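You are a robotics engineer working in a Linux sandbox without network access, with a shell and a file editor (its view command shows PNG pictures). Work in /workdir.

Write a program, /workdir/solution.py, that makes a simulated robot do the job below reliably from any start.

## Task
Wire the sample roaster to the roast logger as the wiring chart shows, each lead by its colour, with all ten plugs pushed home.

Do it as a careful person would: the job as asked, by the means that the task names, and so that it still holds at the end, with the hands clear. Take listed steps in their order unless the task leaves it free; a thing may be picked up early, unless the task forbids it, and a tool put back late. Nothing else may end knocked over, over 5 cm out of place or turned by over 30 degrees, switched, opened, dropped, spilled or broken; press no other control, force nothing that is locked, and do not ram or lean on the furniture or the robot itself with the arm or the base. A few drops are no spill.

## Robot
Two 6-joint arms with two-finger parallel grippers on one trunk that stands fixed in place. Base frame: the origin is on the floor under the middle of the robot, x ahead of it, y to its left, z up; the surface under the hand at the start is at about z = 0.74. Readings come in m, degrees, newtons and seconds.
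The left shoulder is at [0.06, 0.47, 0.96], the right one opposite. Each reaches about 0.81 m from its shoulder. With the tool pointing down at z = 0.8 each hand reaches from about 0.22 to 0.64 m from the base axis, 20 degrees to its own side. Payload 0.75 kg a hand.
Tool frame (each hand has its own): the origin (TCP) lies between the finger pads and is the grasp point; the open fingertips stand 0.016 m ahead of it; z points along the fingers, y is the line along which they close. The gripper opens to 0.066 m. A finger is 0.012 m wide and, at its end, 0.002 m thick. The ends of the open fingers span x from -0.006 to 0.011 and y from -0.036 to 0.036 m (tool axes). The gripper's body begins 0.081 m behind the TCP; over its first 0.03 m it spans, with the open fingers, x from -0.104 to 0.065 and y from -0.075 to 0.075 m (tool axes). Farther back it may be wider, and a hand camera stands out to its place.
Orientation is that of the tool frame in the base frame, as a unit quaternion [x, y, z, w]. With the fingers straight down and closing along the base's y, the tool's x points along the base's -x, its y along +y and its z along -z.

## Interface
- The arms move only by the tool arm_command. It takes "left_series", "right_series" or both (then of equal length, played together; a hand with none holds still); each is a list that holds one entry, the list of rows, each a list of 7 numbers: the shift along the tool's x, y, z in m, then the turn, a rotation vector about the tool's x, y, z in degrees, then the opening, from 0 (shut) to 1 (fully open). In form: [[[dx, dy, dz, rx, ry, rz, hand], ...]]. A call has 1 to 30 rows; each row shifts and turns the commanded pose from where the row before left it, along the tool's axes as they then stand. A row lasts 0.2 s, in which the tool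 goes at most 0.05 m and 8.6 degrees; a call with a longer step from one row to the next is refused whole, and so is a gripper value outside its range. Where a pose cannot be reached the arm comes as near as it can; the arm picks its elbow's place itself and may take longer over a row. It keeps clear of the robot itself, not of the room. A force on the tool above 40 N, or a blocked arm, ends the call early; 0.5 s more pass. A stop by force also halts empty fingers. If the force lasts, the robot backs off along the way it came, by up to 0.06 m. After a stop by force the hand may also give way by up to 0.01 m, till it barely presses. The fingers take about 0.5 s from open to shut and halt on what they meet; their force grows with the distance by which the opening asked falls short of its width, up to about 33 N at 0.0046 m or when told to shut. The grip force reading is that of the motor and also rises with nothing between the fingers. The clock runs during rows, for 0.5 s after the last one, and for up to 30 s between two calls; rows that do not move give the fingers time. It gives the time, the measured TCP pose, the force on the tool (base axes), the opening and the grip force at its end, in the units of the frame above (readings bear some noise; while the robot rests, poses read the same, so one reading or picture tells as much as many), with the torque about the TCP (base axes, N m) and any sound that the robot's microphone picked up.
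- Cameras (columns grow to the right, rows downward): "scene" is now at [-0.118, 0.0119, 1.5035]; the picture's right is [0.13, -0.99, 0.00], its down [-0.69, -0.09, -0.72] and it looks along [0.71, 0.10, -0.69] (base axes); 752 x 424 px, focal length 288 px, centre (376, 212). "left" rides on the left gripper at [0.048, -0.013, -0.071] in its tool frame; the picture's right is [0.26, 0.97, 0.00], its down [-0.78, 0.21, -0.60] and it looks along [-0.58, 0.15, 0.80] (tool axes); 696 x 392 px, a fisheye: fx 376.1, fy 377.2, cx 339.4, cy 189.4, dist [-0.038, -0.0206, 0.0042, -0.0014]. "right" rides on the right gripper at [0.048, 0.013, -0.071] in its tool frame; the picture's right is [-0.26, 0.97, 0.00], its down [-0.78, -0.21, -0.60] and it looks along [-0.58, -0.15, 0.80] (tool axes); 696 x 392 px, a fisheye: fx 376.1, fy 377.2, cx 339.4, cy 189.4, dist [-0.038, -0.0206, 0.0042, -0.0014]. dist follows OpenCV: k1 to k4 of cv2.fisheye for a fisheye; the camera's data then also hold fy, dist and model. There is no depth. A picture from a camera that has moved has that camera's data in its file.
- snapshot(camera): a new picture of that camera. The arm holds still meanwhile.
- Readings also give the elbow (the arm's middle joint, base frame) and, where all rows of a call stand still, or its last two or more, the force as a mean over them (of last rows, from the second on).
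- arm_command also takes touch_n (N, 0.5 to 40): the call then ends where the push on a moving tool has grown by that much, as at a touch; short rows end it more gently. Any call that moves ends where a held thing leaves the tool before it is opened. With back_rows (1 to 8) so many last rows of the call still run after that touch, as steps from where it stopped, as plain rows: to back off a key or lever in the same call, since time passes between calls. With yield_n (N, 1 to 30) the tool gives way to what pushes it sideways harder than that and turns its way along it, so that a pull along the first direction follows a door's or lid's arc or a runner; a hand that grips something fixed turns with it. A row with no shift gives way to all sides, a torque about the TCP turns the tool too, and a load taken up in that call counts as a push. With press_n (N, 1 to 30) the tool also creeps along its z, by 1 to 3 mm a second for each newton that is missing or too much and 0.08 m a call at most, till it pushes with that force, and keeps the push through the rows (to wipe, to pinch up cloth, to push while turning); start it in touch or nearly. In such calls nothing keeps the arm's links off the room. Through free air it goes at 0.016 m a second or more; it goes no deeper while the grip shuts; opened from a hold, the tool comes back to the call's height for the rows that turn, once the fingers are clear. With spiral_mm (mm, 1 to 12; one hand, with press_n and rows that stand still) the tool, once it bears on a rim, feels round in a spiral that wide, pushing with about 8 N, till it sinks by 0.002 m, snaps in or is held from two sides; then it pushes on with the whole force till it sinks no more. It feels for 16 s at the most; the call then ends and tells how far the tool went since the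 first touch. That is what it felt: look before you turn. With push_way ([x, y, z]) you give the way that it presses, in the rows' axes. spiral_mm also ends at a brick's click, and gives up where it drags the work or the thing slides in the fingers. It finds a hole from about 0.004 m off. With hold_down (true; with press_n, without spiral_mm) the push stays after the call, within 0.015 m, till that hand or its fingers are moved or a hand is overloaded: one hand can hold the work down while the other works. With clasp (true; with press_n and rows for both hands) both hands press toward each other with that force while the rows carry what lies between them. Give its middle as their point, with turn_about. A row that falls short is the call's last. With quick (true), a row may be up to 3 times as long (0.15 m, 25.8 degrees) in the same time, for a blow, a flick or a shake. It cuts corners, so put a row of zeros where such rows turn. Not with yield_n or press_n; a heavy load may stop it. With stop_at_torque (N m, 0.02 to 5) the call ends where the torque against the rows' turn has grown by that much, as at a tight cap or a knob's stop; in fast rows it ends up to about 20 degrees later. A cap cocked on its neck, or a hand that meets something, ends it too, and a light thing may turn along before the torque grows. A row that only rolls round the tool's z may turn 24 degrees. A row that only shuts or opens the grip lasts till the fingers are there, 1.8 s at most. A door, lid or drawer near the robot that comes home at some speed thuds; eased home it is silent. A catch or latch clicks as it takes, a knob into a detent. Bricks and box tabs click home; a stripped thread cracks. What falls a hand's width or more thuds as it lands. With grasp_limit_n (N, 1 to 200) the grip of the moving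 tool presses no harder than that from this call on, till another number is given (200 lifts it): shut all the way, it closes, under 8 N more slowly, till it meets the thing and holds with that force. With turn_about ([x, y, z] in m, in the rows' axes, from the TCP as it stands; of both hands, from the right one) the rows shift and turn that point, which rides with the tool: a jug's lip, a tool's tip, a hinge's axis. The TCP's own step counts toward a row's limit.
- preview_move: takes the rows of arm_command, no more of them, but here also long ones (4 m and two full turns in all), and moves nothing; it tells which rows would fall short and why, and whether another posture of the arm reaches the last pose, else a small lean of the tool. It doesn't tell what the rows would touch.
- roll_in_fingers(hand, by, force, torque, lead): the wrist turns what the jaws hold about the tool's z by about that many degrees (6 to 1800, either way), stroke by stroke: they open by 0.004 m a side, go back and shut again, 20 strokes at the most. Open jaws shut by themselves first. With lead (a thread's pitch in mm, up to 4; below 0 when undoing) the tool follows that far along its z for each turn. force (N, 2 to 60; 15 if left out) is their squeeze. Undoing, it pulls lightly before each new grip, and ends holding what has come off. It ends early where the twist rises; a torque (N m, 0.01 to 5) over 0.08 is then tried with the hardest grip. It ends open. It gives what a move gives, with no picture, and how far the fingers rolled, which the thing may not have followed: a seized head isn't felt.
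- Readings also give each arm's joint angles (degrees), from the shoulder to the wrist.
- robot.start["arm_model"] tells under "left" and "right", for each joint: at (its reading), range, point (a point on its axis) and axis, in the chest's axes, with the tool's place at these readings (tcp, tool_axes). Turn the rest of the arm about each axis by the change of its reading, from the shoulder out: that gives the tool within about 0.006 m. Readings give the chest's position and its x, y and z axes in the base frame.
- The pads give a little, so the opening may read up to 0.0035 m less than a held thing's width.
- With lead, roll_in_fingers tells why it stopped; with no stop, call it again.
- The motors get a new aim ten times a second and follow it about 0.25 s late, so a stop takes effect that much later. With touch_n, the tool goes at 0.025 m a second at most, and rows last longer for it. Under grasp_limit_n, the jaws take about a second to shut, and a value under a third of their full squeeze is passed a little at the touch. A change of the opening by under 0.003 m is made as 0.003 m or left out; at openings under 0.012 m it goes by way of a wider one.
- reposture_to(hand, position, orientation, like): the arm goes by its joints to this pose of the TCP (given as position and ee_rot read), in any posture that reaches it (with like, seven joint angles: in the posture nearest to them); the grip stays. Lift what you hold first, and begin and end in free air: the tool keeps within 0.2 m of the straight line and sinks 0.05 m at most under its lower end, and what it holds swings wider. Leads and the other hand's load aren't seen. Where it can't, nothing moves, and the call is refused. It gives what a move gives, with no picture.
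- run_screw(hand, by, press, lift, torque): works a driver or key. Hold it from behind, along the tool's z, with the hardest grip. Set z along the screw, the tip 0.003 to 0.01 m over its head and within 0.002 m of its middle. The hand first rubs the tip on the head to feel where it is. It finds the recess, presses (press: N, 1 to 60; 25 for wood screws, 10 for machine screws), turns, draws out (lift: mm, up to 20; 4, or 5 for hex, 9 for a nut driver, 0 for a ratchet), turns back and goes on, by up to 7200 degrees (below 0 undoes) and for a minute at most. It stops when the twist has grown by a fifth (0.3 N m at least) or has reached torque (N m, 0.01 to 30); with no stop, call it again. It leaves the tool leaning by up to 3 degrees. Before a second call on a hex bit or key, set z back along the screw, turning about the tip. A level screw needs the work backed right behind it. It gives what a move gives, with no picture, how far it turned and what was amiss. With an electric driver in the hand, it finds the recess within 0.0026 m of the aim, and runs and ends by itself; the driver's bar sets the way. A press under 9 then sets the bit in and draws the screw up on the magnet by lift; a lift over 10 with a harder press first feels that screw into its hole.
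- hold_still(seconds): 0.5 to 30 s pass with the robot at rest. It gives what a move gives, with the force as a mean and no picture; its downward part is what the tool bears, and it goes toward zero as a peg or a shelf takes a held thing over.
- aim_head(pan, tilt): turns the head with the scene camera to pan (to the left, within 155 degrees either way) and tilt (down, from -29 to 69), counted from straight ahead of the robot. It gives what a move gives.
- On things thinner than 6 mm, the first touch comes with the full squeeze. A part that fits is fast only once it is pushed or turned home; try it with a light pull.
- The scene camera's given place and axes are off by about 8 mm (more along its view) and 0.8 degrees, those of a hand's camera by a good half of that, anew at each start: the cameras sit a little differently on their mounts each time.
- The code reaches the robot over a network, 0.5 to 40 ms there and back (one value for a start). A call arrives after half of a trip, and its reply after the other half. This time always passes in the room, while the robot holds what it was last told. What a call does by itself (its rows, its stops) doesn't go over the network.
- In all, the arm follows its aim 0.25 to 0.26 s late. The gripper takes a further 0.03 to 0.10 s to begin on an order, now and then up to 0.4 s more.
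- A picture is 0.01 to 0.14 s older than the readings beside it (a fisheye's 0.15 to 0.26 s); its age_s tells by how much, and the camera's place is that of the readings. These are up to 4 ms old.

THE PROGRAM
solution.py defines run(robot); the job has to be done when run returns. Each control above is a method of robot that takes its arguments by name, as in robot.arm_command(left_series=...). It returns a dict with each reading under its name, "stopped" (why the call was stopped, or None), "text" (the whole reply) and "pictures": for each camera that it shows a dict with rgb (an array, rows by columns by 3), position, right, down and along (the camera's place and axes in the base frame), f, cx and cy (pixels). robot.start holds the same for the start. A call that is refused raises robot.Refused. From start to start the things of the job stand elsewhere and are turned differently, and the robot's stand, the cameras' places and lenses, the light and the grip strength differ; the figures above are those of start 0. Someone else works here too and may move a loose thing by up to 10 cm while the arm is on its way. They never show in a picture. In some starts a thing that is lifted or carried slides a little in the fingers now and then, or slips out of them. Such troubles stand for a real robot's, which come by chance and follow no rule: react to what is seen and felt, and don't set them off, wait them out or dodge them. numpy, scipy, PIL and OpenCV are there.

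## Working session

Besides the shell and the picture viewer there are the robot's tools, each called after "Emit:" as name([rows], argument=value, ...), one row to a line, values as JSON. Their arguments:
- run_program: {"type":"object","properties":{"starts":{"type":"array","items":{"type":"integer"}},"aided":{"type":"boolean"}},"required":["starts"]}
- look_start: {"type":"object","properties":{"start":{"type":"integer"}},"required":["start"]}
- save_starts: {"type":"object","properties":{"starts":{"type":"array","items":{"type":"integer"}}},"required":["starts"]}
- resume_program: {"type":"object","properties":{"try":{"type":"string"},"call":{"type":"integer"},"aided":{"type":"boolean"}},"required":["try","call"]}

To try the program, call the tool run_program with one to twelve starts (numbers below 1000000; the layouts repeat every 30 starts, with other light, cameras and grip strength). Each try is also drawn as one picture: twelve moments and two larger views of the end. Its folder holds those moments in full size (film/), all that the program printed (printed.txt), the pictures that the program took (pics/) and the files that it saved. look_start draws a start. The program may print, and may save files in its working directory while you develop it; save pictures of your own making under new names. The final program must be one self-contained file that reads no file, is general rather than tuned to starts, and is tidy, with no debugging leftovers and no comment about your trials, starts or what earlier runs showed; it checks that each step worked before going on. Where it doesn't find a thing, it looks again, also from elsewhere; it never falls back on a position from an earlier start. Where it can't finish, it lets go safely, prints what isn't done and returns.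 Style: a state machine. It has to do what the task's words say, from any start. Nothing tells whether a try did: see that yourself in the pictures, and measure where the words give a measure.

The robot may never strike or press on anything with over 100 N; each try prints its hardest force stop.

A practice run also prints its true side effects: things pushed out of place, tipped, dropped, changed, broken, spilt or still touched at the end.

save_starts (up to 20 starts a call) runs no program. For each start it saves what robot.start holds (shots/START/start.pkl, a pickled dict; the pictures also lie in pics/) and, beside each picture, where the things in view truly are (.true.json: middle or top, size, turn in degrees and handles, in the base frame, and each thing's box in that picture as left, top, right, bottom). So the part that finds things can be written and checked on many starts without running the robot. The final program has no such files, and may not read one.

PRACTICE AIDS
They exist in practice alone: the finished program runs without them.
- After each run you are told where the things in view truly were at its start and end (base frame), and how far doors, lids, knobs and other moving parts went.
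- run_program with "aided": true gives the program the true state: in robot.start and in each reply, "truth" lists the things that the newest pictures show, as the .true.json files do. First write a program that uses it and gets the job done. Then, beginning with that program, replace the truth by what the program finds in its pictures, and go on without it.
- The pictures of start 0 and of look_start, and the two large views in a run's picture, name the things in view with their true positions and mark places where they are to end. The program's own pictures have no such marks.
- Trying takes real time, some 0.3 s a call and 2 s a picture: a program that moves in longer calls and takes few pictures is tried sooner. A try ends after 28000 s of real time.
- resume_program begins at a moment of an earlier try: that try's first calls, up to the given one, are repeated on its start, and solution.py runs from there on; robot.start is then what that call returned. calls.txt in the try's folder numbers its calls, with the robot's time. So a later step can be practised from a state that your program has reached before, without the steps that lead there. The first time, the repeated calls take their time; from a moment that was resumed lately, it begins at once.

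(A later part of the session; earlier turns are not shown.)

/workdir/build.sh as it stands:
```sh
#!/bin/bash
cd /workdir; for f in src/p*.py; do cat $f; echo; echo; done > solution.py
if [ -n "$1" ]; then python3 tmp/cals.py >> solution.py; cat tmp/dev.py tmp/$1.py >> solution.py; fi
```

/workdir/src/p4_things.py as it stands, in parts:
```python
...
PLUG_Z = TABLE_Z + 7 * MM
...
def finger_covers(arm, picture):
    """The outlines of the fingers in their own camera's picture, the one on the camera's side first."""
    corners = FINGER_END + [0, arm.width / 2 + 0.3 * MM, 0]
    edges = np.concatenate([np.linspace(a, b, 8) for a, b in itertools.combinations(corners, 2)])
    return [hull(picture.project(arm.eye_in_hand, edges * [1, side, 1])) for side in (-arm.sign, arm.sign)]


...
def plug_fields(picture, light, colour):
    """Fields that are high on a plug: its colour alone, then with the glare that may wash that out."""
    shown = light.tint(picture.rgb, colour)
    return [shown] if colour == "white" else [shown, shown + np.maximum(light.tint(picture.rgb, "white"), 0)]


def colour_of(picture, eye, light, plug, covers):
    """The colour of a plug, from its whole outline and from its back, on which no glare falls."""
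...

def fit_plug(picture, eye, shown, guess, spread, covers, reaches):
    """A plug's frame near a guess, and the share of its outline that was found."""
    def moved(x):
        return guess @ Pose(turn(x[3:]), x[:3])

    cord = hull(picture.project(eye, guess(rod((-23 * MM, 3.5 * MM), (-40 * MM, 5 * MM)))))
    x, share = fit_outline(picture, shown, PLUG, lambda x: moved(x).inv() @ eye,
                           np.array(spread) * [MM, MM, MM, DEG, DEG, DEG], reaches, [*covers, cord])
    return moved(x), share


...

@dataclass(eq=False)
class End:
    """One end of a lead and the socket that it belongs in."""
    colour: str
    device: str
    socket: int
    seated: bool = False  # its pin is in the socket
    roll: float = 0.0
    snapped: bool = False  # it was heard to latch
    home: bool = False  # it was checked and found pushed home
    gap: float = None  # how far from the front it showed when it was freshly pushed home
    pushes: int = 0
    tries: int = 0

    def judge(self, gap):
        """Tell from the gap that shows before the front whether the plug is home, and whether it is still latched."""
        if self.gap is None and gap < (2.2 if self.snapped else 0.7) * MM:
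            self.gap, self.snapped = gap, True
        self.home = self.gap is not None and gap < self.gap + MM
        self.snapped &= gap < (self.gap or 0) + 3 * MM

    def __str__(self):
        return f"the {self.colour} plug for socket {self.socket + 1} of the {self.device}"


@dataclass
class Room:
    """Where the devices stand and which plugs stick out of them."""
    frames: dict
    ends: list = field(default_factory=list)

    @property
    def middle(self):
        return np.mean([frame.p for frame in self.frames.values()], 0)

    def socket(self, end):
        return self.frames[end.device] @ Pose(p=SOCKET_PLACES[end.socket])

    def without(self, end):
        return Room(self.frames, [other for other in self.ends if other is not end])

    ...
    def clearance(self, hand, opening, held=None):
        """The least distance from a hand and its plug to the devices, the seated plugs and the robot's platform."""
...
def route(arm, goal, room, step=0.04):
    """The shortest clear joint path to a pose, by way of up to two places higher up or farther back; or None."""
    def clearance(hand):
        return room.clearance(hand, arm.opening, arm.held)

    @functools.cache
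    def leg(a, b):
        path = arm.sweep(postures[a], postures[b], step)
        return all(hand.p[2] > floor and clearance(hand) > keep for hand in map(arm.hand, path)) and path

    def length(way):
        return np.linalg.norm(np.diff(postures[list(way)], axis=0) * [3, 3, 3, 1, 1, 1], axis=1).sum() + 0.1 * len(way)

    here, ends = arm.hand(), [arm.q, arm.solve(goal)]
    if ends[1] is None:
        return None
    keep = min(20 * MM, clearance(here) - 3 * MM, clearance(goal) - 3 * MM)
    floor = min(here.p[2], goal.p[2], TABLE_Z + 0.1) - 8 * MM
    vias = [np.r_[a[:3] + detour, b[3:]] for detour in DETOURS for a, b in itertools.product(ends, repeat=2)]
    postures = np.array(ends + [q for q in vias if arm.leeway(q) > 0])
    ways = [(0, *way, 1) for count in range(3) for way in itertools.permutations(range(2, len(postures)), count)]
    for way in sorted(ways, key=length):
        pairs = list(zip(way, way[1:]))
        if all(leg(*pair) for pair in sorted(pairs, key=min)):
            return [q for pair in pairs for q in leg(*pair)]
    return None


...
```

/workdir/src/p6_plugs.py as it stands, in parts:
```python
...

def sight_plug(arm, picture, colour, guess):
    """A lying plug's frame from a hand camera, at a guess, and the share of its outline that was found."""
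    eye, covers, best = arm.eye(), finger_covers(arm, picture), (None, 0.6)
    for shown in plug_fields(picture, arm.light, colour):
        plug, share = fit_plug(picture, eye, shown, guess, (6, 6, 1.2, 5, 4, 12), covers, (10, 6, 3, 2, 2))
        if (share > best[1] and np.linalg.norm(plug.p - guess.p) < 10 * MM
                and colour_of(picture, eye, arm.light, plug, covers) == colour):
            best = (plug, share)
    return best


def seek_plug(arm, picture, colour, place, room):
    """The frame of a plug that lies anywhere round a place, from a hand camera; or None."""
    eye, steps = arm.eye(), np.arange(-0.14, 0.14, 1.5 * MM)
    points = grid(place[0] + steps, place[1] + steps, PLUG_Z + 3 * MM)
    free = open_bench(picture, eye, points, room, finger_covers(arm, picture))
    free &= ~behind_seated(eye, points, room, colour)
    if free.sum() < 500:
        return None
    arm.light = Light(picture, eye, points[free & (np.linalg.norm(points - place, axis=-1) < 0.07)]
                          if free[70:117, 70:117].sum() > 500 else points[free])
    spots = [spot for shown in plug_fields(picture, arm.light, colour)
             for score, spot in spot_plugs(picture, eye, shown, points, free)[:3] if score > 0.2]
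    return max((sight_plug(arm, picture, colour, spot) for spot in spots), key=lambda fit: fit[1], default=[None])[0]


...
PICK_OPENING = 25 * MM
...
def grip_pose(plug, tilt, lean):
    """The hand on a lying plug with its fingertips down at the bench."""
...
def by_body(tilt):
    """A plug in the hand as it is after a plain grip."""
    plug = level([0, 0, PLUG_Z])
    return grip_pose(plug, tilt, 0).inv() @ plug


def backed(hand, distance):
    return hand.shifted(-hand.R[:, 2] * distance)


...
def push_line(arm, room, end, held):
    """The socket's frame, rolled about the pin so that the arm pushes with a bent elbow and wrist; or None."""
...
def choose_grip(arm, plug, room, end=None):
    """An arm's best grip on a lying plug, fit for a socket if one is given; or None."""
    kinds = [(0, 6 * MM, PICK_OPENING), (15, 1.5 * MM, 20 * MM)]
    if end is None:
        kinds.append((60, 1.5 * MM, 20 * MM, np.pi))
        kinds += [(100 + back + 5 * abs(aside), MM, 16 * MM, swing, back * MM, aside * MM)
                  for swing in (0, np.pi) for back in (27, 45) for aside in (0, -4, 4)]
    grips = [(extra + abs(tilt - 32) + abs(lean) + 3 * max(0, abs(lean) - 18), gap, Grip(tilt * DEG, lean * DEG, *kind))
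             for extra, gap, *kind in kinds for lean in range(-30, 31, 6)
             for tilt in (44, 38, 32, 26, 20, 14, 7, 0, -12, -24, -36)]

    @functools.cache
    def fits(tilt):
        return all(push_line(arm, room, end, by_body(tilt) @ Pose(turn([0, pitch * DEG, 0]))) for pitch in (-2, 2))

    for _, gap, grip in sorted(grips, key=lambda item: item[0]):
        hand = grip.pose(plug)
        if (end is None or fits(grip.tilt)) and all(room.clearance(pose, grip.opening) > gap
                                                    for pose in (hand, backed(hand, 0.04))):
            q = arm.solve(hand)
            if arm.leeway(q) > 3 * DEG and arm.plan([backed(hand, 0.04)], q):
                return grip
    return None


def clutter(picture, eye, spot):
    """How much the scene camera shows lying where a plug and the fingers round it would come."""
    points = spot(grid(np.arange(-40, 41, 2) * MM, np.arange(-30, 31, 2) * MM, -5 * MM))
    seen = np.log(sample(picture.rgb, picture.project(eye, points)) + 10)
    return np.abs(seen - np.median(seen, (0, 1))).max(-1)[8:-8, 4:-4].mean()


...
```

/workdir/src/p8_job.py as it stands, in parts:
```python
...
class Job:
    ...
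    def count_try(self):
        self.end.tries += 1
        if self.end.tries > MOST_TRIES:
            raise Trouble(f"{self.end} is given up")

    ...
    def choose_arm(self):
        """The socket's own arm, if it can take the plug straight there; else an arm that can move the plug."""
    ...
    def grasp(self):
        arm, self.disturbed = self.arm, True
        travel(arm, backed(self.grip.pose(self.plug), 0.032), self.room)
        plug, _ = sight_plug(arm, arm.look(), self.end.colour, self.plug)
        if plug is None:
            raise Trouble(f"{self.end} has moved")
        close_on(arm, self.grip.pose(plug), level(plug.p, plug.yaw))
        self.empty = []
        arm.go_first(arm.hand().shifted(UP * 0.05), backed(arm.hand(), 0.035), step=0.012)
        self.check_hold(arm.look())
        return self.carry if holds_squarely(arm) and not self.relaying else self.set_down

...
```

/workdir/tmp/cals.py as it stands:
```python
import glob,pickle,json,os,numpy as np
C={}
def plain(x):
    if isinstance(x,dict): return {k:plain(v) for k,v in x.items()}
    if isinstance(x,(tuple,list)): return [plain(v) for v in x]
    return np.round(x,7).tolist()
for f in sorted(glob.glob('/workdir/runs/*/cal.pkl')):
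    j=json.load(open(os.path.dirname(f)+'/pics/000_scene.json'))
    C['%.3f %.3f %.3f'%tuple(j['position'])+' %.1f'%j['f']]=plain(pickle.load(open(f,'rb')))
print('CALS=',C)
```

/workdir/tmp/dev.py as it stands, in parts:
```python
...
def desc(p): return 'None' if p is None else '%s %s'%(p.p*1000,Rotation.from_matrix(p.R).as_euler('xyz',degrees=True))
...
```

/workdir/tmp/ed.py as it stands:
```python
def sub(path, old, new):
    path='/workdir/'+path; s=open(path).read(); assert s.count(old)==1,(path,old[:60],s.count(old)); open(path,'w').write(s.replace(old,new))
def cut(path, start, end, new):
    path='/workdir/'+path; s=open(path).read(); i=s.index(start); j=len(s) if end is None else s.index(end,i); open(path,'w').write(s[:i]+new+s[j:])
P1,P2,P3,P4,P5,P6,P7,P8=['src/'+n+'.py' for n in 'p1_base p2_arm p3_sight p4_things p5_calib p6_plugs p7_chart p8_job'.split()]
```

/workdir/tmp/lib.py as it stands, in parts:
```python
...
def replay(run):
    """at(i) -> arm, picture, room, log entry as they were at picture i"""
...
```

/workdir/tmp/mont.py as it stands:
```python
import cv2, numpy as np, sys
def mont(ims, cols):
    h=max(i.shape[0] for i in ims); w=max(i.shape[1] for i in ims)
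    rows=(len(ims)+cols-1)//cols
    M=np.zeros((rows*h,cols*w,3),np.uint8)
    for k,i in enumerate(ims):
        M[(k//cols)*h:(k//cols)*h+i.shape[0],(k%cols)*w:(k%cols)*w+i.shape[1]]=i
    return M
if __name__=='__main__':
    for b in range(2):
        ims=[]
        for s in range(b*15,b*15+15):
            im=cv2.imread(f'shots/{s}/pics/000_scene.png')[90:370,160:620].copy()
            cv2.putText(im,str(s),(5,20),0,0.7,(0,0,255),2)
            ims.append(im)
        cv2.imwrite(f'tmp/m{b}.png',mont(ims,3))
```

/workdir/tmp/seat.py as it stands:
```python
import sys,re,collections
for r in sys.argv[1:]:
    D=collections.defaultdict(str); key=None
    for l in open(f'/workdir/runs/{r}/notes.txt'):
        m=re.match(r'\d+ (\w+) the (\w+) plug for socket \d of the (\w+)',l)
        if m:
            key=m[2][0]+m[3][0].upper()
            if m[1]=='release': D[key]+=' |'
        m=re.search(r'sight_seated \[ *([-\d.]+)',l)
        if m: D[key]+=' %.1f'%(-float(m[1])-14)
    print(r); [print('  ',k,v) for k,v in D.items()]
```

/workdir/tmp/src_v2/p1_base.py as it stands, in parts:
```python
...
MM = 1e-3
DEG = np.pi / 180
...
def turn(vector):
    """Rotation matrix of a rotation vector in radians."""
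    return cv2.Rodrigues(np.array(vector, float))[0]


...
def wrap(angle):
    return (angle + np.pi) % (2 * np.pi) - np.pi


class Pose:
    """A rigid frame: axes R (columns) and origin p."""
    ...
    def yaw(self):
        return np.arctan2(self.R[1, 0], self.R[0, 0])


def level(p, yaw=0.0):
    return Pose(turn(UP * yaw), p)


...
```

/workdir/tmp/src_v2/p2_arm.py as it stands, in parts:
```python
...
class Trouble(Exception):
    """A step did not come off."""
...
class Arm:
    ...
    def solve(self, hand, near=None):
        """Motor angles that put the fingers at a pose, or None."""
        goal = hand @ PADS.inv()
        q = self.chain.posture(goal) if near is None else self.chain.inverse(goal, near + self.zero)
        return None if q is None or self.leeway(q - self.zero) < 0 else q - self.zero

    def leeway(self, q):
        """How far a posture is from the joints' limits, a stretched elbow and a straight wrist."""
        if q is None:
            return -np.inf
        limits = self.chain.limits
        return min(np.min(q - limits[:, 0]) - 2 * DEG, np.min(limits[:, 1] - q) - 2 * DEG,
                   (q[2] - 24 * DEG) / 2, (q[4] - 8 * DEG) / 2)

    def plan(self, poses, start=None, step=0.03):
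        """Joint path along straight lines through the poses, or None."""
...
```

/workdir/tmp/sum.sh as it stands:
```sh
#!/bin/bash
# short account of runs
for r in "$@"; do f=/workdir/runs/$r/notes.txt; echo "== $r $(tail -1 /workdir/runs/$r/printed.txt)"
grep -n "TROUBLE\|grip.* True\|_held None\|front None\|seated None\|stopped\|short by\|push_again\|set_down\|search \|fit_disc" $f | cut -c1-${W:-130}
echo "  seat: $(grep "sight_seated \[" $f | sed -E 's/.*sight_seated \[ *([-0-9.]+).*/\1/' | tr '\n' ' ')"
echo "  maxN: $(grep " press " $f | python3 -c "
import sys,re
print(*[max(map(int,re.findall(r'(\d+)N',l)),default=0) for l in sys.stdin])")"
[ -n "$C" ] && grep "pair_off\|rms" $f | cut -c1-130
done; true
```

View /workdir/tmp/a.png

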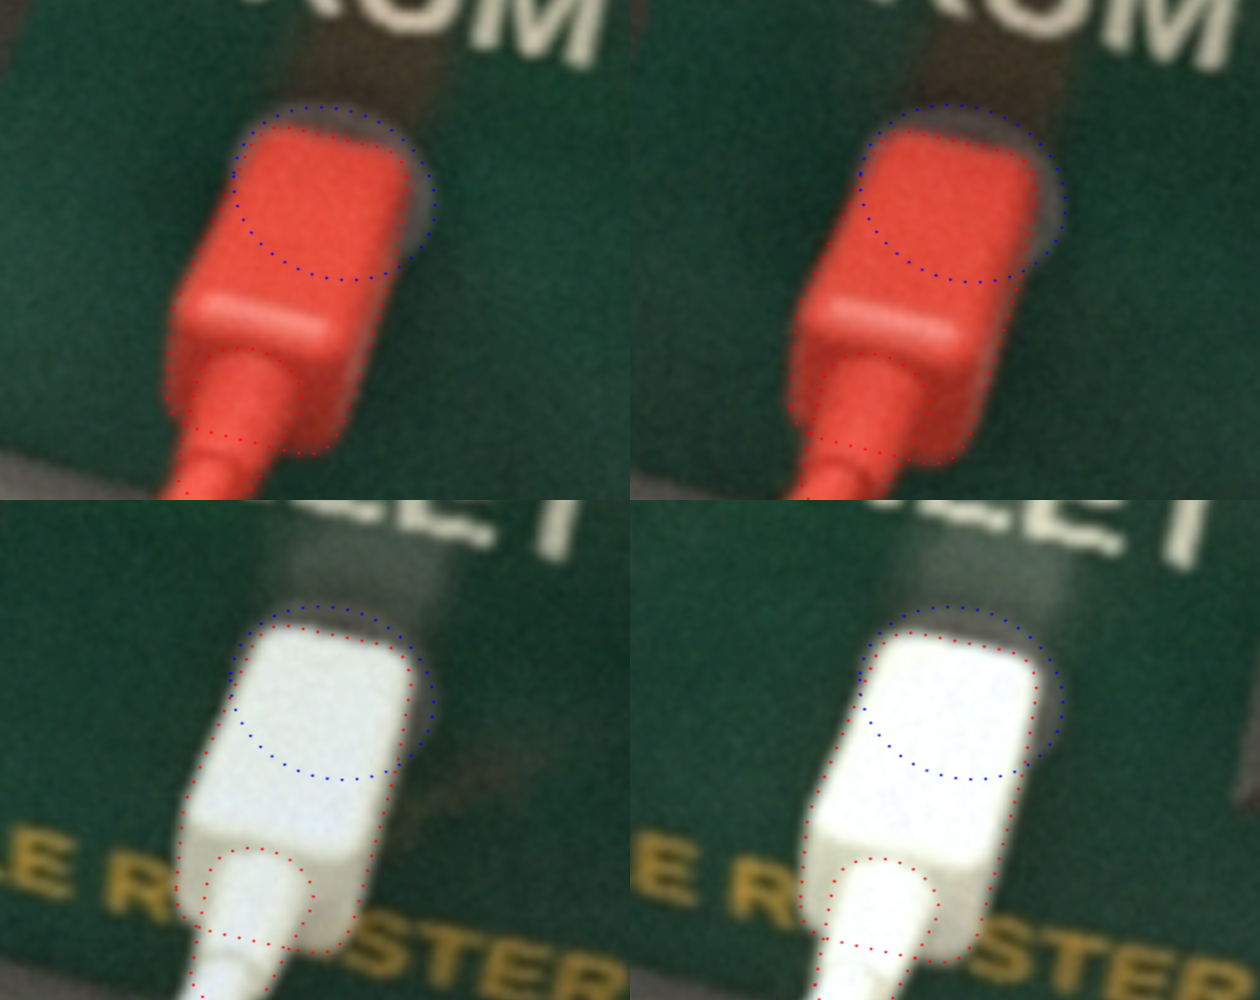

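```bash
cd /workdir/tmp && cat > x.py <<'EOF'
from ed import *
sub(P1,'''        return np.arctan2(self.R[1, 0], self.R[0, 0])
''','''        return np.arctan2(self.R[1, 0], self.R[0, 0])

    @property
    def roll(self):
        return np.arctan2(self.R[2, 1], self.R[2, 2])
''')
sub(P4,'''def fit_plug(picture, eye, shown, guess, spread, covers, reaches):
    """A plug's frame near a guess, and the share of its outline that was found."""
    def moved(x):
        return guess @ Pose(turn(x[3:]), x[:3])
''','''def fit_plug(picture, eye, shown, guess, spread, covers, reaches, roll=0.0):
    """A plug's frame near a guess that is rolled about the pin, and the share of its outline that was found."""
    def moved(x):
        return guess @ Pose(turn(x[3:]) @ turn([roll, 0, 0]), x[:3])
''')
cut(P6,'def sight_plug(','def seek_plug(','''def sight_plug(arm, picture, colour, guess):
    """A lying plug's frame from a hand camera, at a guess, and the share of its outline that was found.

    The twist of its cord may hold a plug up on an edge.
    """
    eye, covers, best = arm.eye(), finger_covers(arm, picture), (None, 0.6)
    fields = plug_fields(picture, arm.light, colour)
    for roll in (0, 30, -30):
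        start = level([*guess.p[:2], PLUG_Z + abs(roll) / 20 * MM], guess.yaw)
        for shown in fields:
            plug, share = fit_plug(picture, eye, shown, start, (6, 6, 1.2, 5 + abs(roll) / 3, 4, 12), covers,
                                   (10, 6, 3, 2, 2), roll * DEG)
            share -= 0.08 * bool(roll)
            if (share > best[1] and np.linalg.norm(plug.p - guess.p) < 10 * MM
                    and colour_of(picture, eye, arm.light, plug, covers) == colour):
                best = (plug, share)
        if best[1] > 0.85:
            break
    return best


''')
cut(P6,"    grips = [(extra","    @functools.cache","""    grips = [Grip(tilt * DEG, lean * DEG, *kind) for _, _, *kind in kinds for lean in range(-30, 31, 6)
             for tilt in (44, 38, 32, 26, 20, 14, 7, 0, -12, -24, -36)]
""")
cut(P6,"@dataclass\nclass Grip","def clutter(",'''@dataclass
class Grip:
    """A way to take a lying plug: on its body or back on its cord, from behind or from the pin's side."""
    tilt: float
    lean: float
    opening: float
    swing: float = 0.0
    back: float = 0.0
    aside: float = 0.0

    def pose(self, plug):
        flat = level(plug.p, plug.yaw)
        return grip_pose(level(flat([-self.back, self.aside, 0]), plug.yaw + self.swing), self.tilt, self.lean)

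    def cost(self, plug):
        """How far it is from the best grip, which has the pads flat on the plug's sides."""
        askew = abs(wrap(4 * (self.lean - plug.roll * np.cos(self.swing))) / 4) / DEG * (self.back == 0)
        return abs(self.tilt / DEG - 32) + 0.3 * abs(self.lean) / DEG + 0.7 * askew + 3 * max(0, askew - 18)


def choose_grip(arm, plug, room, end=None):
    """An arm's best grip on a lying plug, fit for a socket if one is given; or None."""
    kinds = [(0, 6 * MM, PICK_OPENING), (15, 1.5 * MM, 20 * MM)]
    if end is None:
        kinds.append((60, 1.5 * MM, 20 * MM, np.pi))
        kinds += [(100 + back + 5 * abs(aside), MM, 16 * MM, swing, back * MM, aside * MM)
                  for swing in (0, np.pi) for back in (27, 45) for aside in (0, -4, 4)]
    grips = [(extra, gap, Grip(tilt * DEG, lean * DEG, *kind)) for extra, gap, *kind in kinds
             for lean in range(-30, 31, 6) for tilt in (44, 38, 32, 26, 20, 14, 7, 0, -12, -24, -36)]

    @functools.cache
    def fits(tilt):
        return all(push_line(arm, room, end, by_body(tilt) @ Pose(turn([0, pitch * DEG, 0]))) for pitch in (-2, 2))

    for _, gap, grip in sorted(grips, key=lambda item: item[0] + item[2].cost(plug)):
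        hand = grip.pose(plug)
        if (end is None or fits(grip.tilt)) and all(room.clearance(pose, grip.opening) > gap
                                                    for pose in (hand, backed(hand, 0.04))):
            q = arm.solve(hand)
            if arm.leeway(q) > 3 * DEG and arm.plan([backed(hand, 0.04)], q):
                return grip
    return None


''')
EOF
python3 x.py && cat > an62.py <<'EOF'
from lib import *
import time
D,at,E=replay('030_start48')
for i in (32,33,34,37,38,39,43,47):
    a,p,room,l=at(i); t=time.process_time()
    T=min((t for t in l['truth'] if t['name']=='green plug'),key=lambda t:abs(t['centre'][1]-0.25))
    r=seek_plug(a,p,'green',np.array(T['centre']),room) if l['state']=='locate' else sight_plug(a,p,'green',l['guess'])[0]
    print(i,l['state'],desc(r),T['centre'],'%.1fs'%(time.process_time()-t), r and choose_grip(a,r,room,room.ends[2]))
EOF
python3 an62.py
```

```text
32 locate [404.5 215.6 748.2] [46.9  0.8 -8.7] [0.399, 0.212, 0.75] 2.0s Grip(tilt=0.5585053606381855, lean=-0.5235987755982988, opening=0.025, swing=0.0, back=0.0, aside=0.0)
33 locate [404.2 216.1 748.4] [38.2 -0.3 -8.5] [0.399, 0.212, 0.75] 2.2s Grip(tilt=0.5585053606381855, lean=0.5235987755982988, opening=0.025, swing=0.0, back=0.0, aside=0.0)
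34 grasp [404.4 215.7 747.9] [57.3  0.8 -8.7] [0.399, 0.212, 0.75] 0.2s Grip(tilt=0.5585053606381855, lean=-0.5235987755982988, opening=0.025, swing=0.0, back=0.0, aside=0.0)
37 locate [383.6 268.7 748. ] [-27.7   1.8  46.7] [0.378, 0.266, 0.749] 1.5s Grip(tilt=0.5585053606381855, lean=-0.5235987755982988, opening=0.025, swing=0.0, back=0.0, aside=0.0)
38 locate [383.7 268.9 747.3] [ 3.2 -0.4 48.1] [0.378, 0.266, 0.749] 1.4s Grip(tilt=0.5585053606381855, lean=0.0, opening=0.025, swing=0.0, back=0.0, aside=0.0)
39 grasp [383.6 268.9 748.1] [63.   0.7 46.3] [0.378, 0.266, 0.749] 0.3s Grip(tilt=0.5585053606381855, lean=-0.5235987755982988, opening=0.025, swing=0.0, back=0.0, aside=0.0)
43 grasp [383.5 269.  748. ] [62.8  0.5 46.2] [0.378, 0.266, 0.749] 0.3s Grip(tilt=0.5585053606381855, lean=-0.5235987755982988, opening=0.025, swing=0.0, back=0.0, aside=0.0)
47 grasp [383.9 269.1 748. ] [62.4  0.7 46.3] [0.378, 0.266, 0.749] 0.3s Grip(tilt=0.5585053606381855, lean=-0.5235987755982988, opening=0.025, swing=0.0, back=0.0, aside=0.0)
```

```bash
cd /workdir/tmp && cat > x.py <<'EOF'
from ed import *
sub(P8,'''            raise Trouble(f"{self.end} has moved")
''','''            raise Trouble(f"{self.end} has moved")
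        if self.grip.cost(plug) > self.grip.cost(self.plug) + 20:
            self.plug = plug
            self.count_try()
            return self.grasp if self.choose_arm() is arm and self.grip else self.locate
''')
EOF
python3 x.py; cd ..; ./build.sh full; python3 -c "import solution"
```

```text
(no output)
```

Emit:
run_program(starts=[48,66,67,68,69,70,71,73], aided=true)

```text
start 48: the program ran to its end; ended at 1089 s after 876 calls; force stops 0; side effects: none; picture: runs/031_start48/film.png
truly, at the start (base frame, m): yellow lead middle [0.315, 0.081, 0.743]; yellow plug middle [0.315, 0.384, 0.747], turned 0.0 degrees; yellow plug middle [0.315, -0.222, 0.747], turned 0.0 degrees; green lead middle [0.521, -0.058, 0.743]; green plug middle [0.527, 0.244, 0.747], turned -3.0 degrees; green plug middle [0.539, -0.36, 0.747], turned 12.0 degrees; white lead middle [0.473, 0.026, 0.743]; white plug middle [0.513, 0.326, 0.747], turned -8.0 degrees; white plug middle [0.434, -0.275, 0.747], turned -7.0 degrees; blue lead middle [0.253, -0.042, 0.743]; blue plug middle [0.253, 0.259, 0.747], turned 0.0 degrees; blue plug middle [0.254, -0.343, 0.747], turned 0.0 degrees; red lead middle [0.391, -0.098, 0.743]; red plug middle [0.387, 0.202, 0.747], turned 1.0 degrees; red plug middle [0.394, -0.399, 0.747], turned 1.0 degrees; new ring burr middle [0.376, -0.55, 0.751], turned -90.0 degrees
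truly, at the end (base frame, m): yellow lead middle [0.392, 0.114, 0.761]; yellow plug middle [0.524, 0.295, 0.785], turned -90.0 degrees; yellow plug middle [0.524, -0.065, 0.785], turned 90.0 degrees; green lead middle [0.434, 0.03, 0.755]; green plug middle [0.524, 0.245, 0.785], turned -90.0 degrees; green plug middle [0.524, -0.115, 0.785], turned -90.0 degrees; white lead middle [0.385, 0.072, 0.756]; white plug middle [0.524, 0.195, 0.785], turned -90.0 degrees; white plug middle [0.524, -0.015, 0.785], turned 90.0 degrees; blue lead middle [0.392, -0.031, 0.761]; blue plug middle [0.522, 0.145, 0.785], turned -89.0 degrees; blue plug middle [0.522, -0.215, 0.785], turned 90.0 degrees; red lead middle [0.381, -0.06, 0.757]; red plug middle [0.522, 0.095, 0.785], turned -91.0 degrees; red plug middle [0.522, -0.165, 0.785], turned 90.0 degrees; new ring burr middle [0.376, -0.55, 0.751], turned -90.0 degrees
grasp: the fingers shut on nothing
All ten plugs are home.
{'pecks': 10, 'snaps': np.int64(10), 'relays': 2, 'troubles': 1, 'again': 4}

start 66: the program ran to its end; ended at 811 s after 666 calls; force stops 0; side effects: none; picture: runs/031_start66/film.png
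truly, at the start (base frame, m): yellow lead middle [0.332, 0.131, 0.743]; yellow plug middle [0.322, 0.433, 0.747], turned -1.0 degrees; yellow plug middle [0.304, -0.164, 0.747], turned -25.0 degrees; green lead middle [0.487, 0.101, 0.743]; green plug middle [0.524, 0.399, 0.747], turned -6.0 degrees; green plug middle [0.457, -0.197, 0.747], turned -2.0 degrees; white lead middle [0.335, -0.074, 0.744]; white plug middle [0.335, 0.226, 0.747], turned 11.0 degrees; white plug middle [0.325, -0.376, 0.747], turned -2.0 degrees; blue lead middle [0.246, -0.073, 0.743]; blue plug middle [0.231, 0.228, 0.747], turned 3.0 degrees; blue plug middle [0.262, -0.373, 0.747], turned 3.0 degrees; red lead middle [0.499, -0.059, 0.744]; red plug middle [0.474, 0.24, 0.747], turned -2.0 degrees; red plug middle [0.511, -0.358, 0.747], turned 3.0 degrees
truly, at the end (base frame, m): yellow lead middle [0.393, 0.119, 0.759]; yellow plug middle [0.524, 0.295, 0.785], turned -90.0 degrees; yellow plug middle [0.524, -0.065, 0.785], turned 90.0 degrees; green lead middle [0.397, 0.08, 0.755]; green plug middle [0.524, 0.245, 0.785], turned -90.0 degrees; green plug middle [0.524, -0.115, 0.785], turned 90.0 degrees; white lead middle [0.381, 0.064, 0.757]; white plug middle [0.524, 0.195, 0.785], turned -90.0 degrees; white plug middle [0.524, -0.015, 0.785], turned 90.0 degrees; blue lead middle [0.392, -0.031, 0.761]; blue plug middle [0.522, 0.145, 0.785], turned -90.0 degrees; blue plug middle [0.522, -0.215, 0.785], turned 90.0 degrees; red lead middle [0.418, -0.038, 0.757]; red plug middle [0.522, 0.095, 0.785], turned -90.0 degrees; red plug middle [0.522, -0.165, 0.785], turned 90.0 degrees; new ring burr middle [0.376, -0.55, 0.751], turned -90.0 degrees
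All ten plugs are home.
{'pecks': 10, 'snaps': np.int64(10), 'relays': 0, 'troubles': 0, 'again': 0}

start 67: the program ran to its end; ended at 823 s after 672 calls; force stops 0; side effects: none; picture: runs/031_start67/film.png
truly, at the start (base frame, m): yellow lead middle [0.263, -0.084, 0.744]; yellow plug middle [0.294, 0.214, 0.747], turned -6.0 degrees; yellow plug middle [0.24, -0.374, 0.747], turned 17.0 degrees; green lead middle [0.491, 0.071, 0.743]; green plug middle [0.484, 0.372, 0.747], turned 3.0 degrees; green plug middle [0.508, -0.229, 0.747], turned 3.0 degrees; white lead middle [0.355, 0.078, 0.743]; white plug middle [0.356, 0.381, 0.747], turned 0.0 degrees; white plug middle [0.354, -0.225, 0.747], turned 0.0 degrees; blue lead middle [0.263, -0.035, 0.743]; blue plug middle [0.236, 0.263, 0.747], turned 6.0 degrees; blue plug middle [0.288, -0.331, 0.747], turned -4.0 degrees; red lead middle [0.497, 0.086, 0.743]; red plug middle [0.527, 0.385, 0.747], turned -7.0 degrees; red plug middle [0.468, -0.212, 0.747], turned -1.0 degrees
truly, at the end (base frame, m): yellow lead middle [0.392, 0.116, 0.76]; yellow plug middle [0.524, 0.295, 0.785], turned -90.0 degrees; yellow plug middle [0.524, -0.065, 0.785], turned 90.0 degrees; green lead middle [0.395, 0.069, 0.757]; green plug middle [0.524, 0.245, 0.785], turned -90.0 degrees; green plug middle [0.524, -0.115, 0.785], turned 90.0 degrees; white lead middle [0.378, 0.073, 0.757]; white plug middle [0.524, 0.195, 0.785], turned -90.0 degrees; white plug middle [0.524, -0.015, 0.785], turned 90.0 degrees; blue lead middle [0.392, -0.03, 0.76]; blue plug middle [0.522, 0.145, 0.785], turned -90.0 degrees; blue plug middle [0.522, -0.215, 0.785], turned 90.0 degrees; red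 lead middle [0.395, 0.009, 0.758]; red plug middle [0.522, 0.095, 0.785], turned -90.0 degrees; red plug middle [0.522, -0.165, 0.785], turned 90.0 degrees; new ring burr middle [0.376, -0.55, 0.751], turned -90.0 degrees
All ten plugs are home.
{'pecks': 10, 'snaps': np.int64(10), 'relays': 0, 'troubles': 0, 'again': 0}

start 68: the program ran to its end; ended at 880 s after 717 calls; force stops 0; side effects: none; picture: runs/031_start68/film.png
truly, at the start (base frame, m): yellow lead middle [0.311, 0.002, 0.743]; yellow plug middle [0.303, 0.298, 0.747], turned -7.0 degrees; yellow plug middle [0.323, -0.294, 0.747], turned -7.0 degrees; green lead middle [0.474, 0.116, 0.743]; green plug middle [0.48, 0.417, 0.747], turned -5.0 degrees; green plug middle [0.475, -0.183, 0.747], turned -9.0 degrees; white lead middle [0.449, -0.059, 0.744]; white plug middle [0.507, 0.238, 0.747], turned -15.0 degrees; white plug middle [0.42, -0.36, 0.747], turned -3.0 degrees; blue lead middle [0.346, 0.162, 0.744]; blue plug middle [0.396, 0.457, 0.747], turned -10.0 degrees; blue plug middle [0.272, -0.128, 0.747], turned -11.0 degrees; red lead middle [0.439, -0.029, 0.743]; red plug middle [0.423, 0.27, 0.747], turned 3.0 degrees; red plug middle [0.459, -0.327, 0.747], turned 2.0 degrees
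truly, at the end (base frame, m): yellow lead middle [0.395, 0.098, 0.76]; yellow plug middle [0.524, 0.295, 0.785], turned -89.0 degrees; yellow plug middle [0.524, -0.065, 0.785], turned 90.0 degrees; green lead middle [0.398, 0.077, 0.756]; green plug middle [0.524, 0.245, 0.785], turned -90.0 degrees; green plug middle [0.524, -0.115, 0.785], turned 90.0 degrees; white lead middle [0.427, 0.023, 0.76]; white plug middle [0.524, 0.195, 0.785], turned -90.0 degrees; white plug middle [0.524, -0.015, 0.785], turned 90.0 degrees; blue lead middle [0.393, -0.026, 0.76]; blue plug middle [0.522, 0.145, 0.785], turned -90.0 degrees; blue plug middle [0.522, -0.215, 0.785], turned 90.0 degrees; red lead middle [0.38, -0.041, 0.756]; red plug middle [0.522, 0.095, 0.785], turned -90.0 degrees; red plug middle [0.522, -0.165, 0.785], turned 90.0 degrees; new ring burr middle [0.376, -0.55, 0.751], turned -90.0 degrees
All ten plugs are home.
{'pecks': 10, 'snaps': np.int64(10), 'relays': 0, 'troubles': 0, 'again': 1}

start 69: the program ran to its end; ended at 924 s after 756 calls; force stops 0; side effects: none; picture: runs/031_start69/film.png
truly, at the start (base frame, m): yellow lead middle [0.398, 0.161, 0.743]; yellow plug middle [0.368, 0.462, 0.747], turned 6.0 degrees; yellow plug middle [0.428, -0.14, 0.747], turned 6.0 degrees; green lead middle [0.481, -0.073, 0.743]; green plug middle [0.443, 0.225, 0.747], turned 13.0 degrees; green plug middle [0.5, -0.373, 0.747], turned 5.0 degrees; white lead middle [0.29, -0.026, 0.743]; white plug middle [0.28, 0.277, 0.747], turned 2.0 degrees; white plug middle [0.3, -0.329, 0.747], turned 2.0 degrees; blue lead middle [0.389, -0.045, 0.743]; blue plug middle [0.373, 0.256, 0.747], turned 4.0 degrees; blue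 plug middle [0.41, -0.345, 0.747], turned 4.0 degrees; red lead middle [0.446, 0.053, 0.743]; red plug middle [0.499, 0.348, 0.747], turned -8.0 degrees; red plug middle [0.382, -0.241, 0.747], turned -11.0 degrees
truly, at the end (base frame, m): yellow lead middle [0.393, 0.119, 0.757]; yellow plug middle [0.524, 0.295, 0.785], turned -90.0 degrees; yellow plug middle [0.524, -0.065, 0.785], turned 90.0 degrees; green lead middle [0.404, 0.062, 0.756]; green plug middle [0.524, 0.245, 0.785], turned -90.0 degrees; green plug middle [0.524, -0.115, 0.785], turned 90.0 degrees; white lead middle [0.373, 0.096, 0.758]; white plug middle [0.524, 0.195, 0.785], turned -90.0 degrees; blue lead middle [0.392, -0.031, 0.758]; blue plug middle [0.522, 0.145, 0.785], turned -90.0 degrees; blue plug middle [0.522, -0.215, 0.785], turned 90.0 degrees; red lead middle [0.454, 0.003, 0.756]; red plug middle [0.522, 0.095, 0.785], turned -89.0 degrees; red plug middle [0.522, -0.165, 0.785], turned -89.0 degrees; new ring burr middle [0.376, -0.55, 0.751], turned -90.0 degrees; new cone burr middle [0.376, -0.63, 0.751], turned -90.0 degrees
All ten plugs are home.
{'pecks': 10, 'snaps': np.int64(10), 'relays': 0, 'troubles': 0, 'again': 2}

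start 70: the program ran to its end; ended at 972 s after 814 calls; force stops 3, the hardest at 40 N; side effects: none; picture: runs/031_start70/film.png
truly, at the start (base frame, m): yellow lead middle [0.292, 0.069, 0.743]; yellow plug middle [0.319, 0.371, 0.747], turned -6.0 degrees; yellow plug middle [0.261, -0.232, 0.747], turned -14.0 degrees; green lead middle [0.395, 0.03, 0.744]; green plug middle [0.424, 0.315, 0.747], turned 23.0 degrees; green plug middle [0.338, -0.259, 0.747], turned -9.0 degrees; white lead middle [0.464, 0.006, 0.743]; white plug middle [0.503, 0.306, 0.747], turned -7.0 degrees; white plug middle [0.425, -0.295, 0.747], turned -7.0 degrees; blue lead middle [0.25, 0.136, 0.743]; blue plug middle [0.243, 0.437, 0.747], turned 2.0 degrees; blue plug middle [0.256, -0.165, 0.747], turned 0.0 degrees; red lead middle [0.394, 0.102, 0.743]; red plug middle [0.381, 0.399, 0.747], turned 3.0 degrees; red plug middle [0.406, -0.195, 0.747], turned -2.0 degrees
truly, at the end (base frame, m): yellow lead middle [0.394, 0.208, 0.759]; yellow plug middle [0.524, 0.395, 0.785], turned -90.0 degrees; yellow plug middle [0.524, 0.035, 0.785], turned 90.0 degrees; green lead middle [0.393, 0.166, 0.759]; green plug middle [0.524, 0.345, 0.785], turned -90.0 degrees; green plug middle [0.524, -0.015, 0.785], turned 90.0 degrees; white lead middle [0.387, 0.153, 0.754]; white plug middle [0.524, 0.295, 0.785], turned -90.0 degrees; white plug middle [0.524, 0.085, 0.785], turned 91.0 degrees; blue lead middle [0.391, 0.07, 0.761]; blue plug middle [0.522, 0.245, 0.785], turned -90.0 degrees; blue plug middle [0.522, -0.115, 0.785], turned 90.0 degrees; red lead middle [0.381, 0.066, 0.757]; red plug middle [0.522, 0.195, 0.785], turned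 -90.0 degrees; red plug middle [0.522, -0.065, 0.785], turned 90.0 degrees; new ring burr middle [0.376, -0.45, 0.751], turned -90.0 degrees
grasp: something is in the way of the fingers
All ten plugs are home.
{'pecks': 12, 'snaps': np.int64(10), 'relays': 0, 'troubles': 1, 'again': 2}

start 71: the program ran to its end; ended at 1906 s after 1614 calls; force stops 9, the hardest at 40 N; side effects: none; picture: runs/031_start71/film.png
truly, at the start (base frame, m): yellow lead middle [0.431, 0.04, 0.743]; yellow plug middle [0.437, 0.342, 0.747], turned 3.0 degrees; yellow plug middle [0.396, -0.261, 0.747], turned -8.0 degrees; green lead middle [0.474, 0.125, 0.743]; green plug middle [0.493, 0.427, 0.747], turned -4.0 degrees; green plug middle [0.455, -0.178, 0.747], turned -4.0 degrees; white lead middle [0.316, 0.135, 0.743]; white plug middle [0.324, 0.438, 0.747], turned -2.0 degrees; white plug middle [0.308, -0.168, 0.747], turned -2.0 degrees; blue lead middle [0.341, 0.212, 0.743]; blue plug middle [0.348, 0.512, 0.747], turned -2.0 degrees; blue plug middle [0.332, -0.089, 0.747], turned -2.0 degrees; red lead middle [0.417, 0.224, 0.743]; red plug middle [0.426, 0.523, 0.747], turned -1.0 degrees; red plug middle [0.379, -0.073, 0.747], turned -15.0 degrees
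truly, at the end (base frame, m): yellow lead middle [0.396, 0.21, 0.753]; yellow plug middle [0.524, 0.395, 0.785], turned -90.0 degrees; yellow plug middle [0.524, 0.035, 0.785], turned 91.0 degrees; green lead middle [0.435, 0.199, 0.769]; green plug middle [0.524, 0.345, 0.785], turned -91.0 degrees; green plug middle [0.524, -0.015, 0.785], turned 90.0 degrees; white lead middle [0.373, 0.192, 0.759]; white plug middle [0.524, 0.295, 0.785], turned -90.0 degrees; white plug middle [0.524, 0.085, 0.785], turned 91.0 degrees; blue lead middle [0.394, 0.075, 0.76]; blue plug middle [0.522, 0.245, 0.785], turned -90.0 degrees; blue plug middle [0.522, -0.115, 0.785], turned 90.0 degrees; red lead middle [0.38, 0.055, 0.756]; red plug middle [0.522, 0.195, 0.785], turned -90.0 degrees; red plug middle [0.522, -0.065, 0.785], turned 90.0 degrees; new ring burr middle [0.376, -0.45, 0.751], turned -90.0 degrees
grasp: the yellow plug for socket 1 of the roaster has moved
grasp: something is in the way of the fingers
grasp: the fingers shut on nothing
grasp: the fingers shut on nothing
All ten plugs are home.
{'pecks': 26, 'snaps': np.int64(10), 'relays': 0, 'troubles': 4, 'again': 10}

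start 73: the program ran to its end; ended at 865 s after 707 calls; force stops 0; side effects: none; picture: runs/031_start73/film.png
truly, at the start (base frame, m): yellow lead middle [0.302, -0.051, 0.743]; yellow plug middle [0.281, 0.252, 0.747], turned 4.0 degrees; yellow plug middle [0.323, -0.353, 0.747], turned 4.0 degrees; green lead middle [0.499, 0.127, 0.743]; green plug middle [0.547, 0.426, 0.747], turned -9.0 degrees; green plug middle [0.449, -0.171, 0.747], turned -12.0 degrees; white lead middle [0.462, -0.077, 0.743]; white plug middle [0.457, 0.226, 0.747], turned 1.0 degrees; white plug middle [0.464, -0.379, 0.747], turned 1.0 degrees; blue lead middle [0.279, 0.074, 0.744]; blue plug middle [0.329, 0.358, 0.747], turned -4.0 degrees; blue plug middle [0.271, -0.2, 0.747], turned 30.0 degrees; red lead middle [0.372, -0.035, 0.743]; red plug middle [0.333, 0.263, 0.747], turned 7.0 degrees; red plug middle [0.411, -0.333, 0.747], turned 7.0 degrees
truly, at the end (base frame, m): yellow lead middle [0.392, 0.114, 0.759]; yellow plug middle [0.524, 0.295, 0.785], turned -90.0 degrees; yellow plug middle [0.524, -0.065, 0.785], turned 90.0 degrees; green lead middle [0.449, 0.03, 0.759]; green plug middle [0.523, 0.245, 0.785], turned -90.0 degrees; green plug middle [0.524, -0.115, 0.785], turned 87.0 degrees; white lead middle [0.413, 0.04, 0.756]; white plug middle [0.524, 0.195, 0.785], turned -90.0 degrees; white plug middle [0.524, -0.015, 0.785], turned 91.0 degrees; blue lead middle [0.392, -0.029, 0.76]; blue plug middle [0.522, 0.145, 0.785], turned -90.0 degrees; blue plug middle [0.522, -0.215, 0.785], turned 90.0 degrees; red lead middle [0.38, -0.049, 0.756]; red plug middle [0.522, 0.095, 0.785], turned -90.0 degrees; red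 plug middle [0.522, -0.165, 0.785], turned 90.0 degrees; new ring burr middle [0.376, -0.55, 0.751], turned -90.0 degrees
All ten plugs are home.
{'pecks': 10, 'snaps': np.int64(10), 'relays': 0, 'troubles': 0, 'again': 1}
```

```bash
cd /workdir; W=110 tmp/sum.sh 031_start48 031_start70 031_start71 031_start73 | grep -v "seat:"; python3 tmp/seat.py 031_start48 031_start71 031_start73| paste - - - - - - - - - - - | sed 's/\t */; /g'
```

```text
== 031_start48 {'pecks': 10, 'snaps': np.int64(10), 'relays': 2, 'troubles': 1, 'again': 4}
83:    grip left True 26 24 0.016 0.027 0.004 3
87:  TROUBLE the fingers shut on nothing w0.0015 #29
93:    grip left True 26 30 0.016 0.027 0.0 3
98:230 set_down the green plug for socket 2 of the roaster
164:     sight_front None #53 0.23
201:    grip right True 32 12 0.016 0.027 0.0 0
206:508 set_down the green plug for socket 3 of the logger
287:705 push_again the red plug for socket 5 of the roaster
341:749 push_again the blue plug for socket 4 of the roaster
357:775 push_again the green plug for socket 2 of the roaster
403:816 push_again the white plug for socket 3 of the roaster
  maxN: 35 23 25 27 26 34 35 32 28 28 29 30 28 31
== 031_start70 {'pecks': 12, 'snaps': np.int64(10), 'relays': 0, 'troubles': 1, 'again': 2}
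138:     sight_held None #60 0.49 0.51 0.47 0.37 0.47 0.52
144:     sight_front None #62 0.32
147:      TEXT 412 ['stopped in row 2 (right hand): the force on the tool passed its limit at 40 N (the readin
151:     sight_front None #63 0.17
153:417 push_again the white plug for socket 1 of the logger
161:     sight_front None #65 0.33
164:      TEXT 465 ['stopped in row 2 (right hand): the force on the tool passed its limit at 40 N (the readin
168:     sight_front None #66 0.15
170:470 push_again the white plug for socket 1 of the logger
178:     sight_front None #68 0.32
181:      TEXT 517 ['heard: snap', 'stopped in row 2 (right hand): the force on the tool passed its limit at 4
186:     sight_front None #69 0.18
203:     sight_front None #75 0.37
244:  TROUBLE something is in the way of the fingers w0.0248 #86
  maxN: 20 33 27 24 27 40 36 38 0 34 31 25 26
== 031_start71 {'pecks': 26, 'snaps': np.int64(10), 'relays': 0, 'troubles': 4, 'again': 10}
113:  TROUBLE the yellow plug for socket 1 of the roaster has moved w0.0248 #52
130:     sight_front None #58 0.33
154:     sight_front None #65 0.27
163:     sight_front None #67 0.30
166:      TEXT 453 ['stopped in row 2 (right hand): the force on the tool passed its limit at 40 N (the readin
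170:     sight_front None #68 0.17
172:458 push_again the white plug for socket 1 of the logger
180:     sight_front None #70 0.28
189:     sight_front None #72 0.33
192:      TEXT 541 ['stopped in row 2 (right hand): the force on the tool passed its limit at 40 N (the readin
196:     sight_front None #73 0.26
198:546 push_again the white plug for socket 1 of the logger
206:     sight_front None #75 0.32
209:      TEXT 593 ['stopped in row 2 (right hand): the force on the tool passed its limit at 40 N (the readin
216:     sight_front None #77 0.36
219:      TEXT 631 ['stopped in row 2 (right hand): the arm was blocked; the commanded pose is now the measure
223:     sight_front None #78 0.21
225:636 push_again the white plug for socket 1 of the logger
233:     sight_front None #80 0.32
236:      TEXT 684 ['stopped in row 2 (right hand): the force on the tool passed its limit at 40 N (the readin
240:     sight_front None #81 0.23
241:     sight_seated None #81 0.07 0.10 0.11
242:     fit_disc 1.00 #81 1.00
244:     sight_seated None #82 0.07 0.11 0.09
245:     fit_disc 1.00 #82 1.00
247:     sight_seated None #83 0.11 0.18 0.17
248:     fit_disc 1.00 #83 1.00
264:     sight_front None #89 0.27
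273:     sight_front None #91 0.30
282:     sight_front None #93 0.29
285:      TEXT 825 ['stopped in row 2 (right hand): the arm was blocked; the commanded pose is now the measure
289:     sight_front None #94 0.21
291:830 push_again the white plug for socket 1 of the logger
299:     sight_front None #96 0.33
302:      TEXT 882 ['stopped in row 2 (right hand): the force on the tool passed its limit at 40 N (the readin
306:     sight_front None #97 0.20
308:887 push_again the white plug for socket 1 of the logger
316:     sight_front None #99 0.32
319:      TEXT 938 ['stopped in row 2 (right hand): the force on the tool passed its limit at 40 N (the readin
323:     sight_front None #100 0.28
325:943 push_again the white plug for socket 1 of the logger
333:     sight_front None #102 0.37
336:      TEXT 989 ['stopped in row 2 (right hand): the force on the tool passed its limit at 40 N (the readin
340:     sight_front None #103 0.20
342:994 push_again the white plug for socket 1 of the logger
350:     sight_front None #105 0.32
353:      TEXT 1040 ['stopped in row 2 (right hand): the force on the tool passed its limit at 40 N (the readi
357:     sight_front None #106 0.28
358:     sight_seated None #106 0.13 0.09 0.15
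359:     fit_disc 1.00 #106 1.00
361:     sight_seated None #107 0.08 0.12 0.10
362:     fit_disc 1.00 #107 1.00
364:     sight_seated None #108 0.12 0.16 0.20
365:     fit_disc 1.00 #108 1.00
393:      TEXT 1144 ['stopped in row 2 (right hand): the force on the tool passed its limit at 40 N (the readi
465:  TROUBLE something is in the way of the fingers w0.0248 #136
499:  TROUBLE the fingers shut on nothing w0.0000 #146
505:    grip right True 32 30 0.016 0.027 0.0 0
509:  TROUBLE the fingers shut on nothing w0.0000 #149
545:1493 push_again the blue plug for socket 4 of the roaster
569:1523 push_again the yellow plug for socket 2 of the logger
607:1562 push_again the green plug for socket 2 of the roaster
  maxN: 26 20 23 22 30 31 38 30 24 32 39 36 29 27 28 36 37 27 34 40 36 30 40 25 30 31 28 30 31
== 031_start73 {'pecks': 10, 'snaps': np.int64(10), 'relays': 0, 'troubles': 0, 'again': 1}
259:645 push_again the blue plug for socket 4 of the roaster
  maxN: 37 32 26 39 31 31 27 37 24 31 30
031_start48; rR  | -0.7 0.3 | -0.2 0.0 0.3 0.1; bR  | -0.7 0.1 0.6 | 0.3 0.5 0.9; wR  | -0.7 0.2 0.3 0.5 | 0.4 0.3; gR  | -0.6 0.3 0.5 | 0.2 0.3 0.0; yR  | 0.3 0.1 -0.9 0.0 0.1; wL  | -0.9 -0.7 -0.8 -0.8 -0.7; yL  | -0.5 -0.3 -0.4 -0.5 -0.3; gL  | 0.0 -0.4 -0.5 -0.7 -0.6; rL  | -0.5 -0.7 -0.5 -0.6 -0.6; bL  | -1.0 -0.9 -1.0 -0.9 -0.7
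031_start71; rR  | -0.9 0.0 -0.1 -0.1; bR  | -0.5 0.7 | 0.0 0.6 0.8; wR  | 0.3 0.9 1.0 1.0; gR  | 0.1 0.9 1.2 | 0.0 -0.2; yR  | 0.0 0.0 0.5 0.6; wL  | 4.2 | 6.5 | 4.8 | | 6.5 | 4.3 | 5.3 | 6.1 | | -0.5; yL  | -0.5 0.6 | -0.3 -0.6 -0.7; gL  | 0.1 0.0 -0.1 -0.1; rL  | -0.2 -0.4 -0.3 -0.3; bL  | -0.9 -0.8 -0.9 -1.0
031_start73; rR  | -0.2 0.2 0.4; bR  | -0.6 0.9 | 0.4 0.8; wR  | 0.3 0.9 0.9; gR  | 0.6 0.9 1.1; yR  | 1.0 0.7 0.9; wL  | -0.7 -0.3 -0.6; yL  | -0.2 -0.3 -0.3; gL  | -0.3 -0.7 -0.6; rL  | -0.2 -0.4 -0.3; bL  | -0.9 -0.7 -0.7
```

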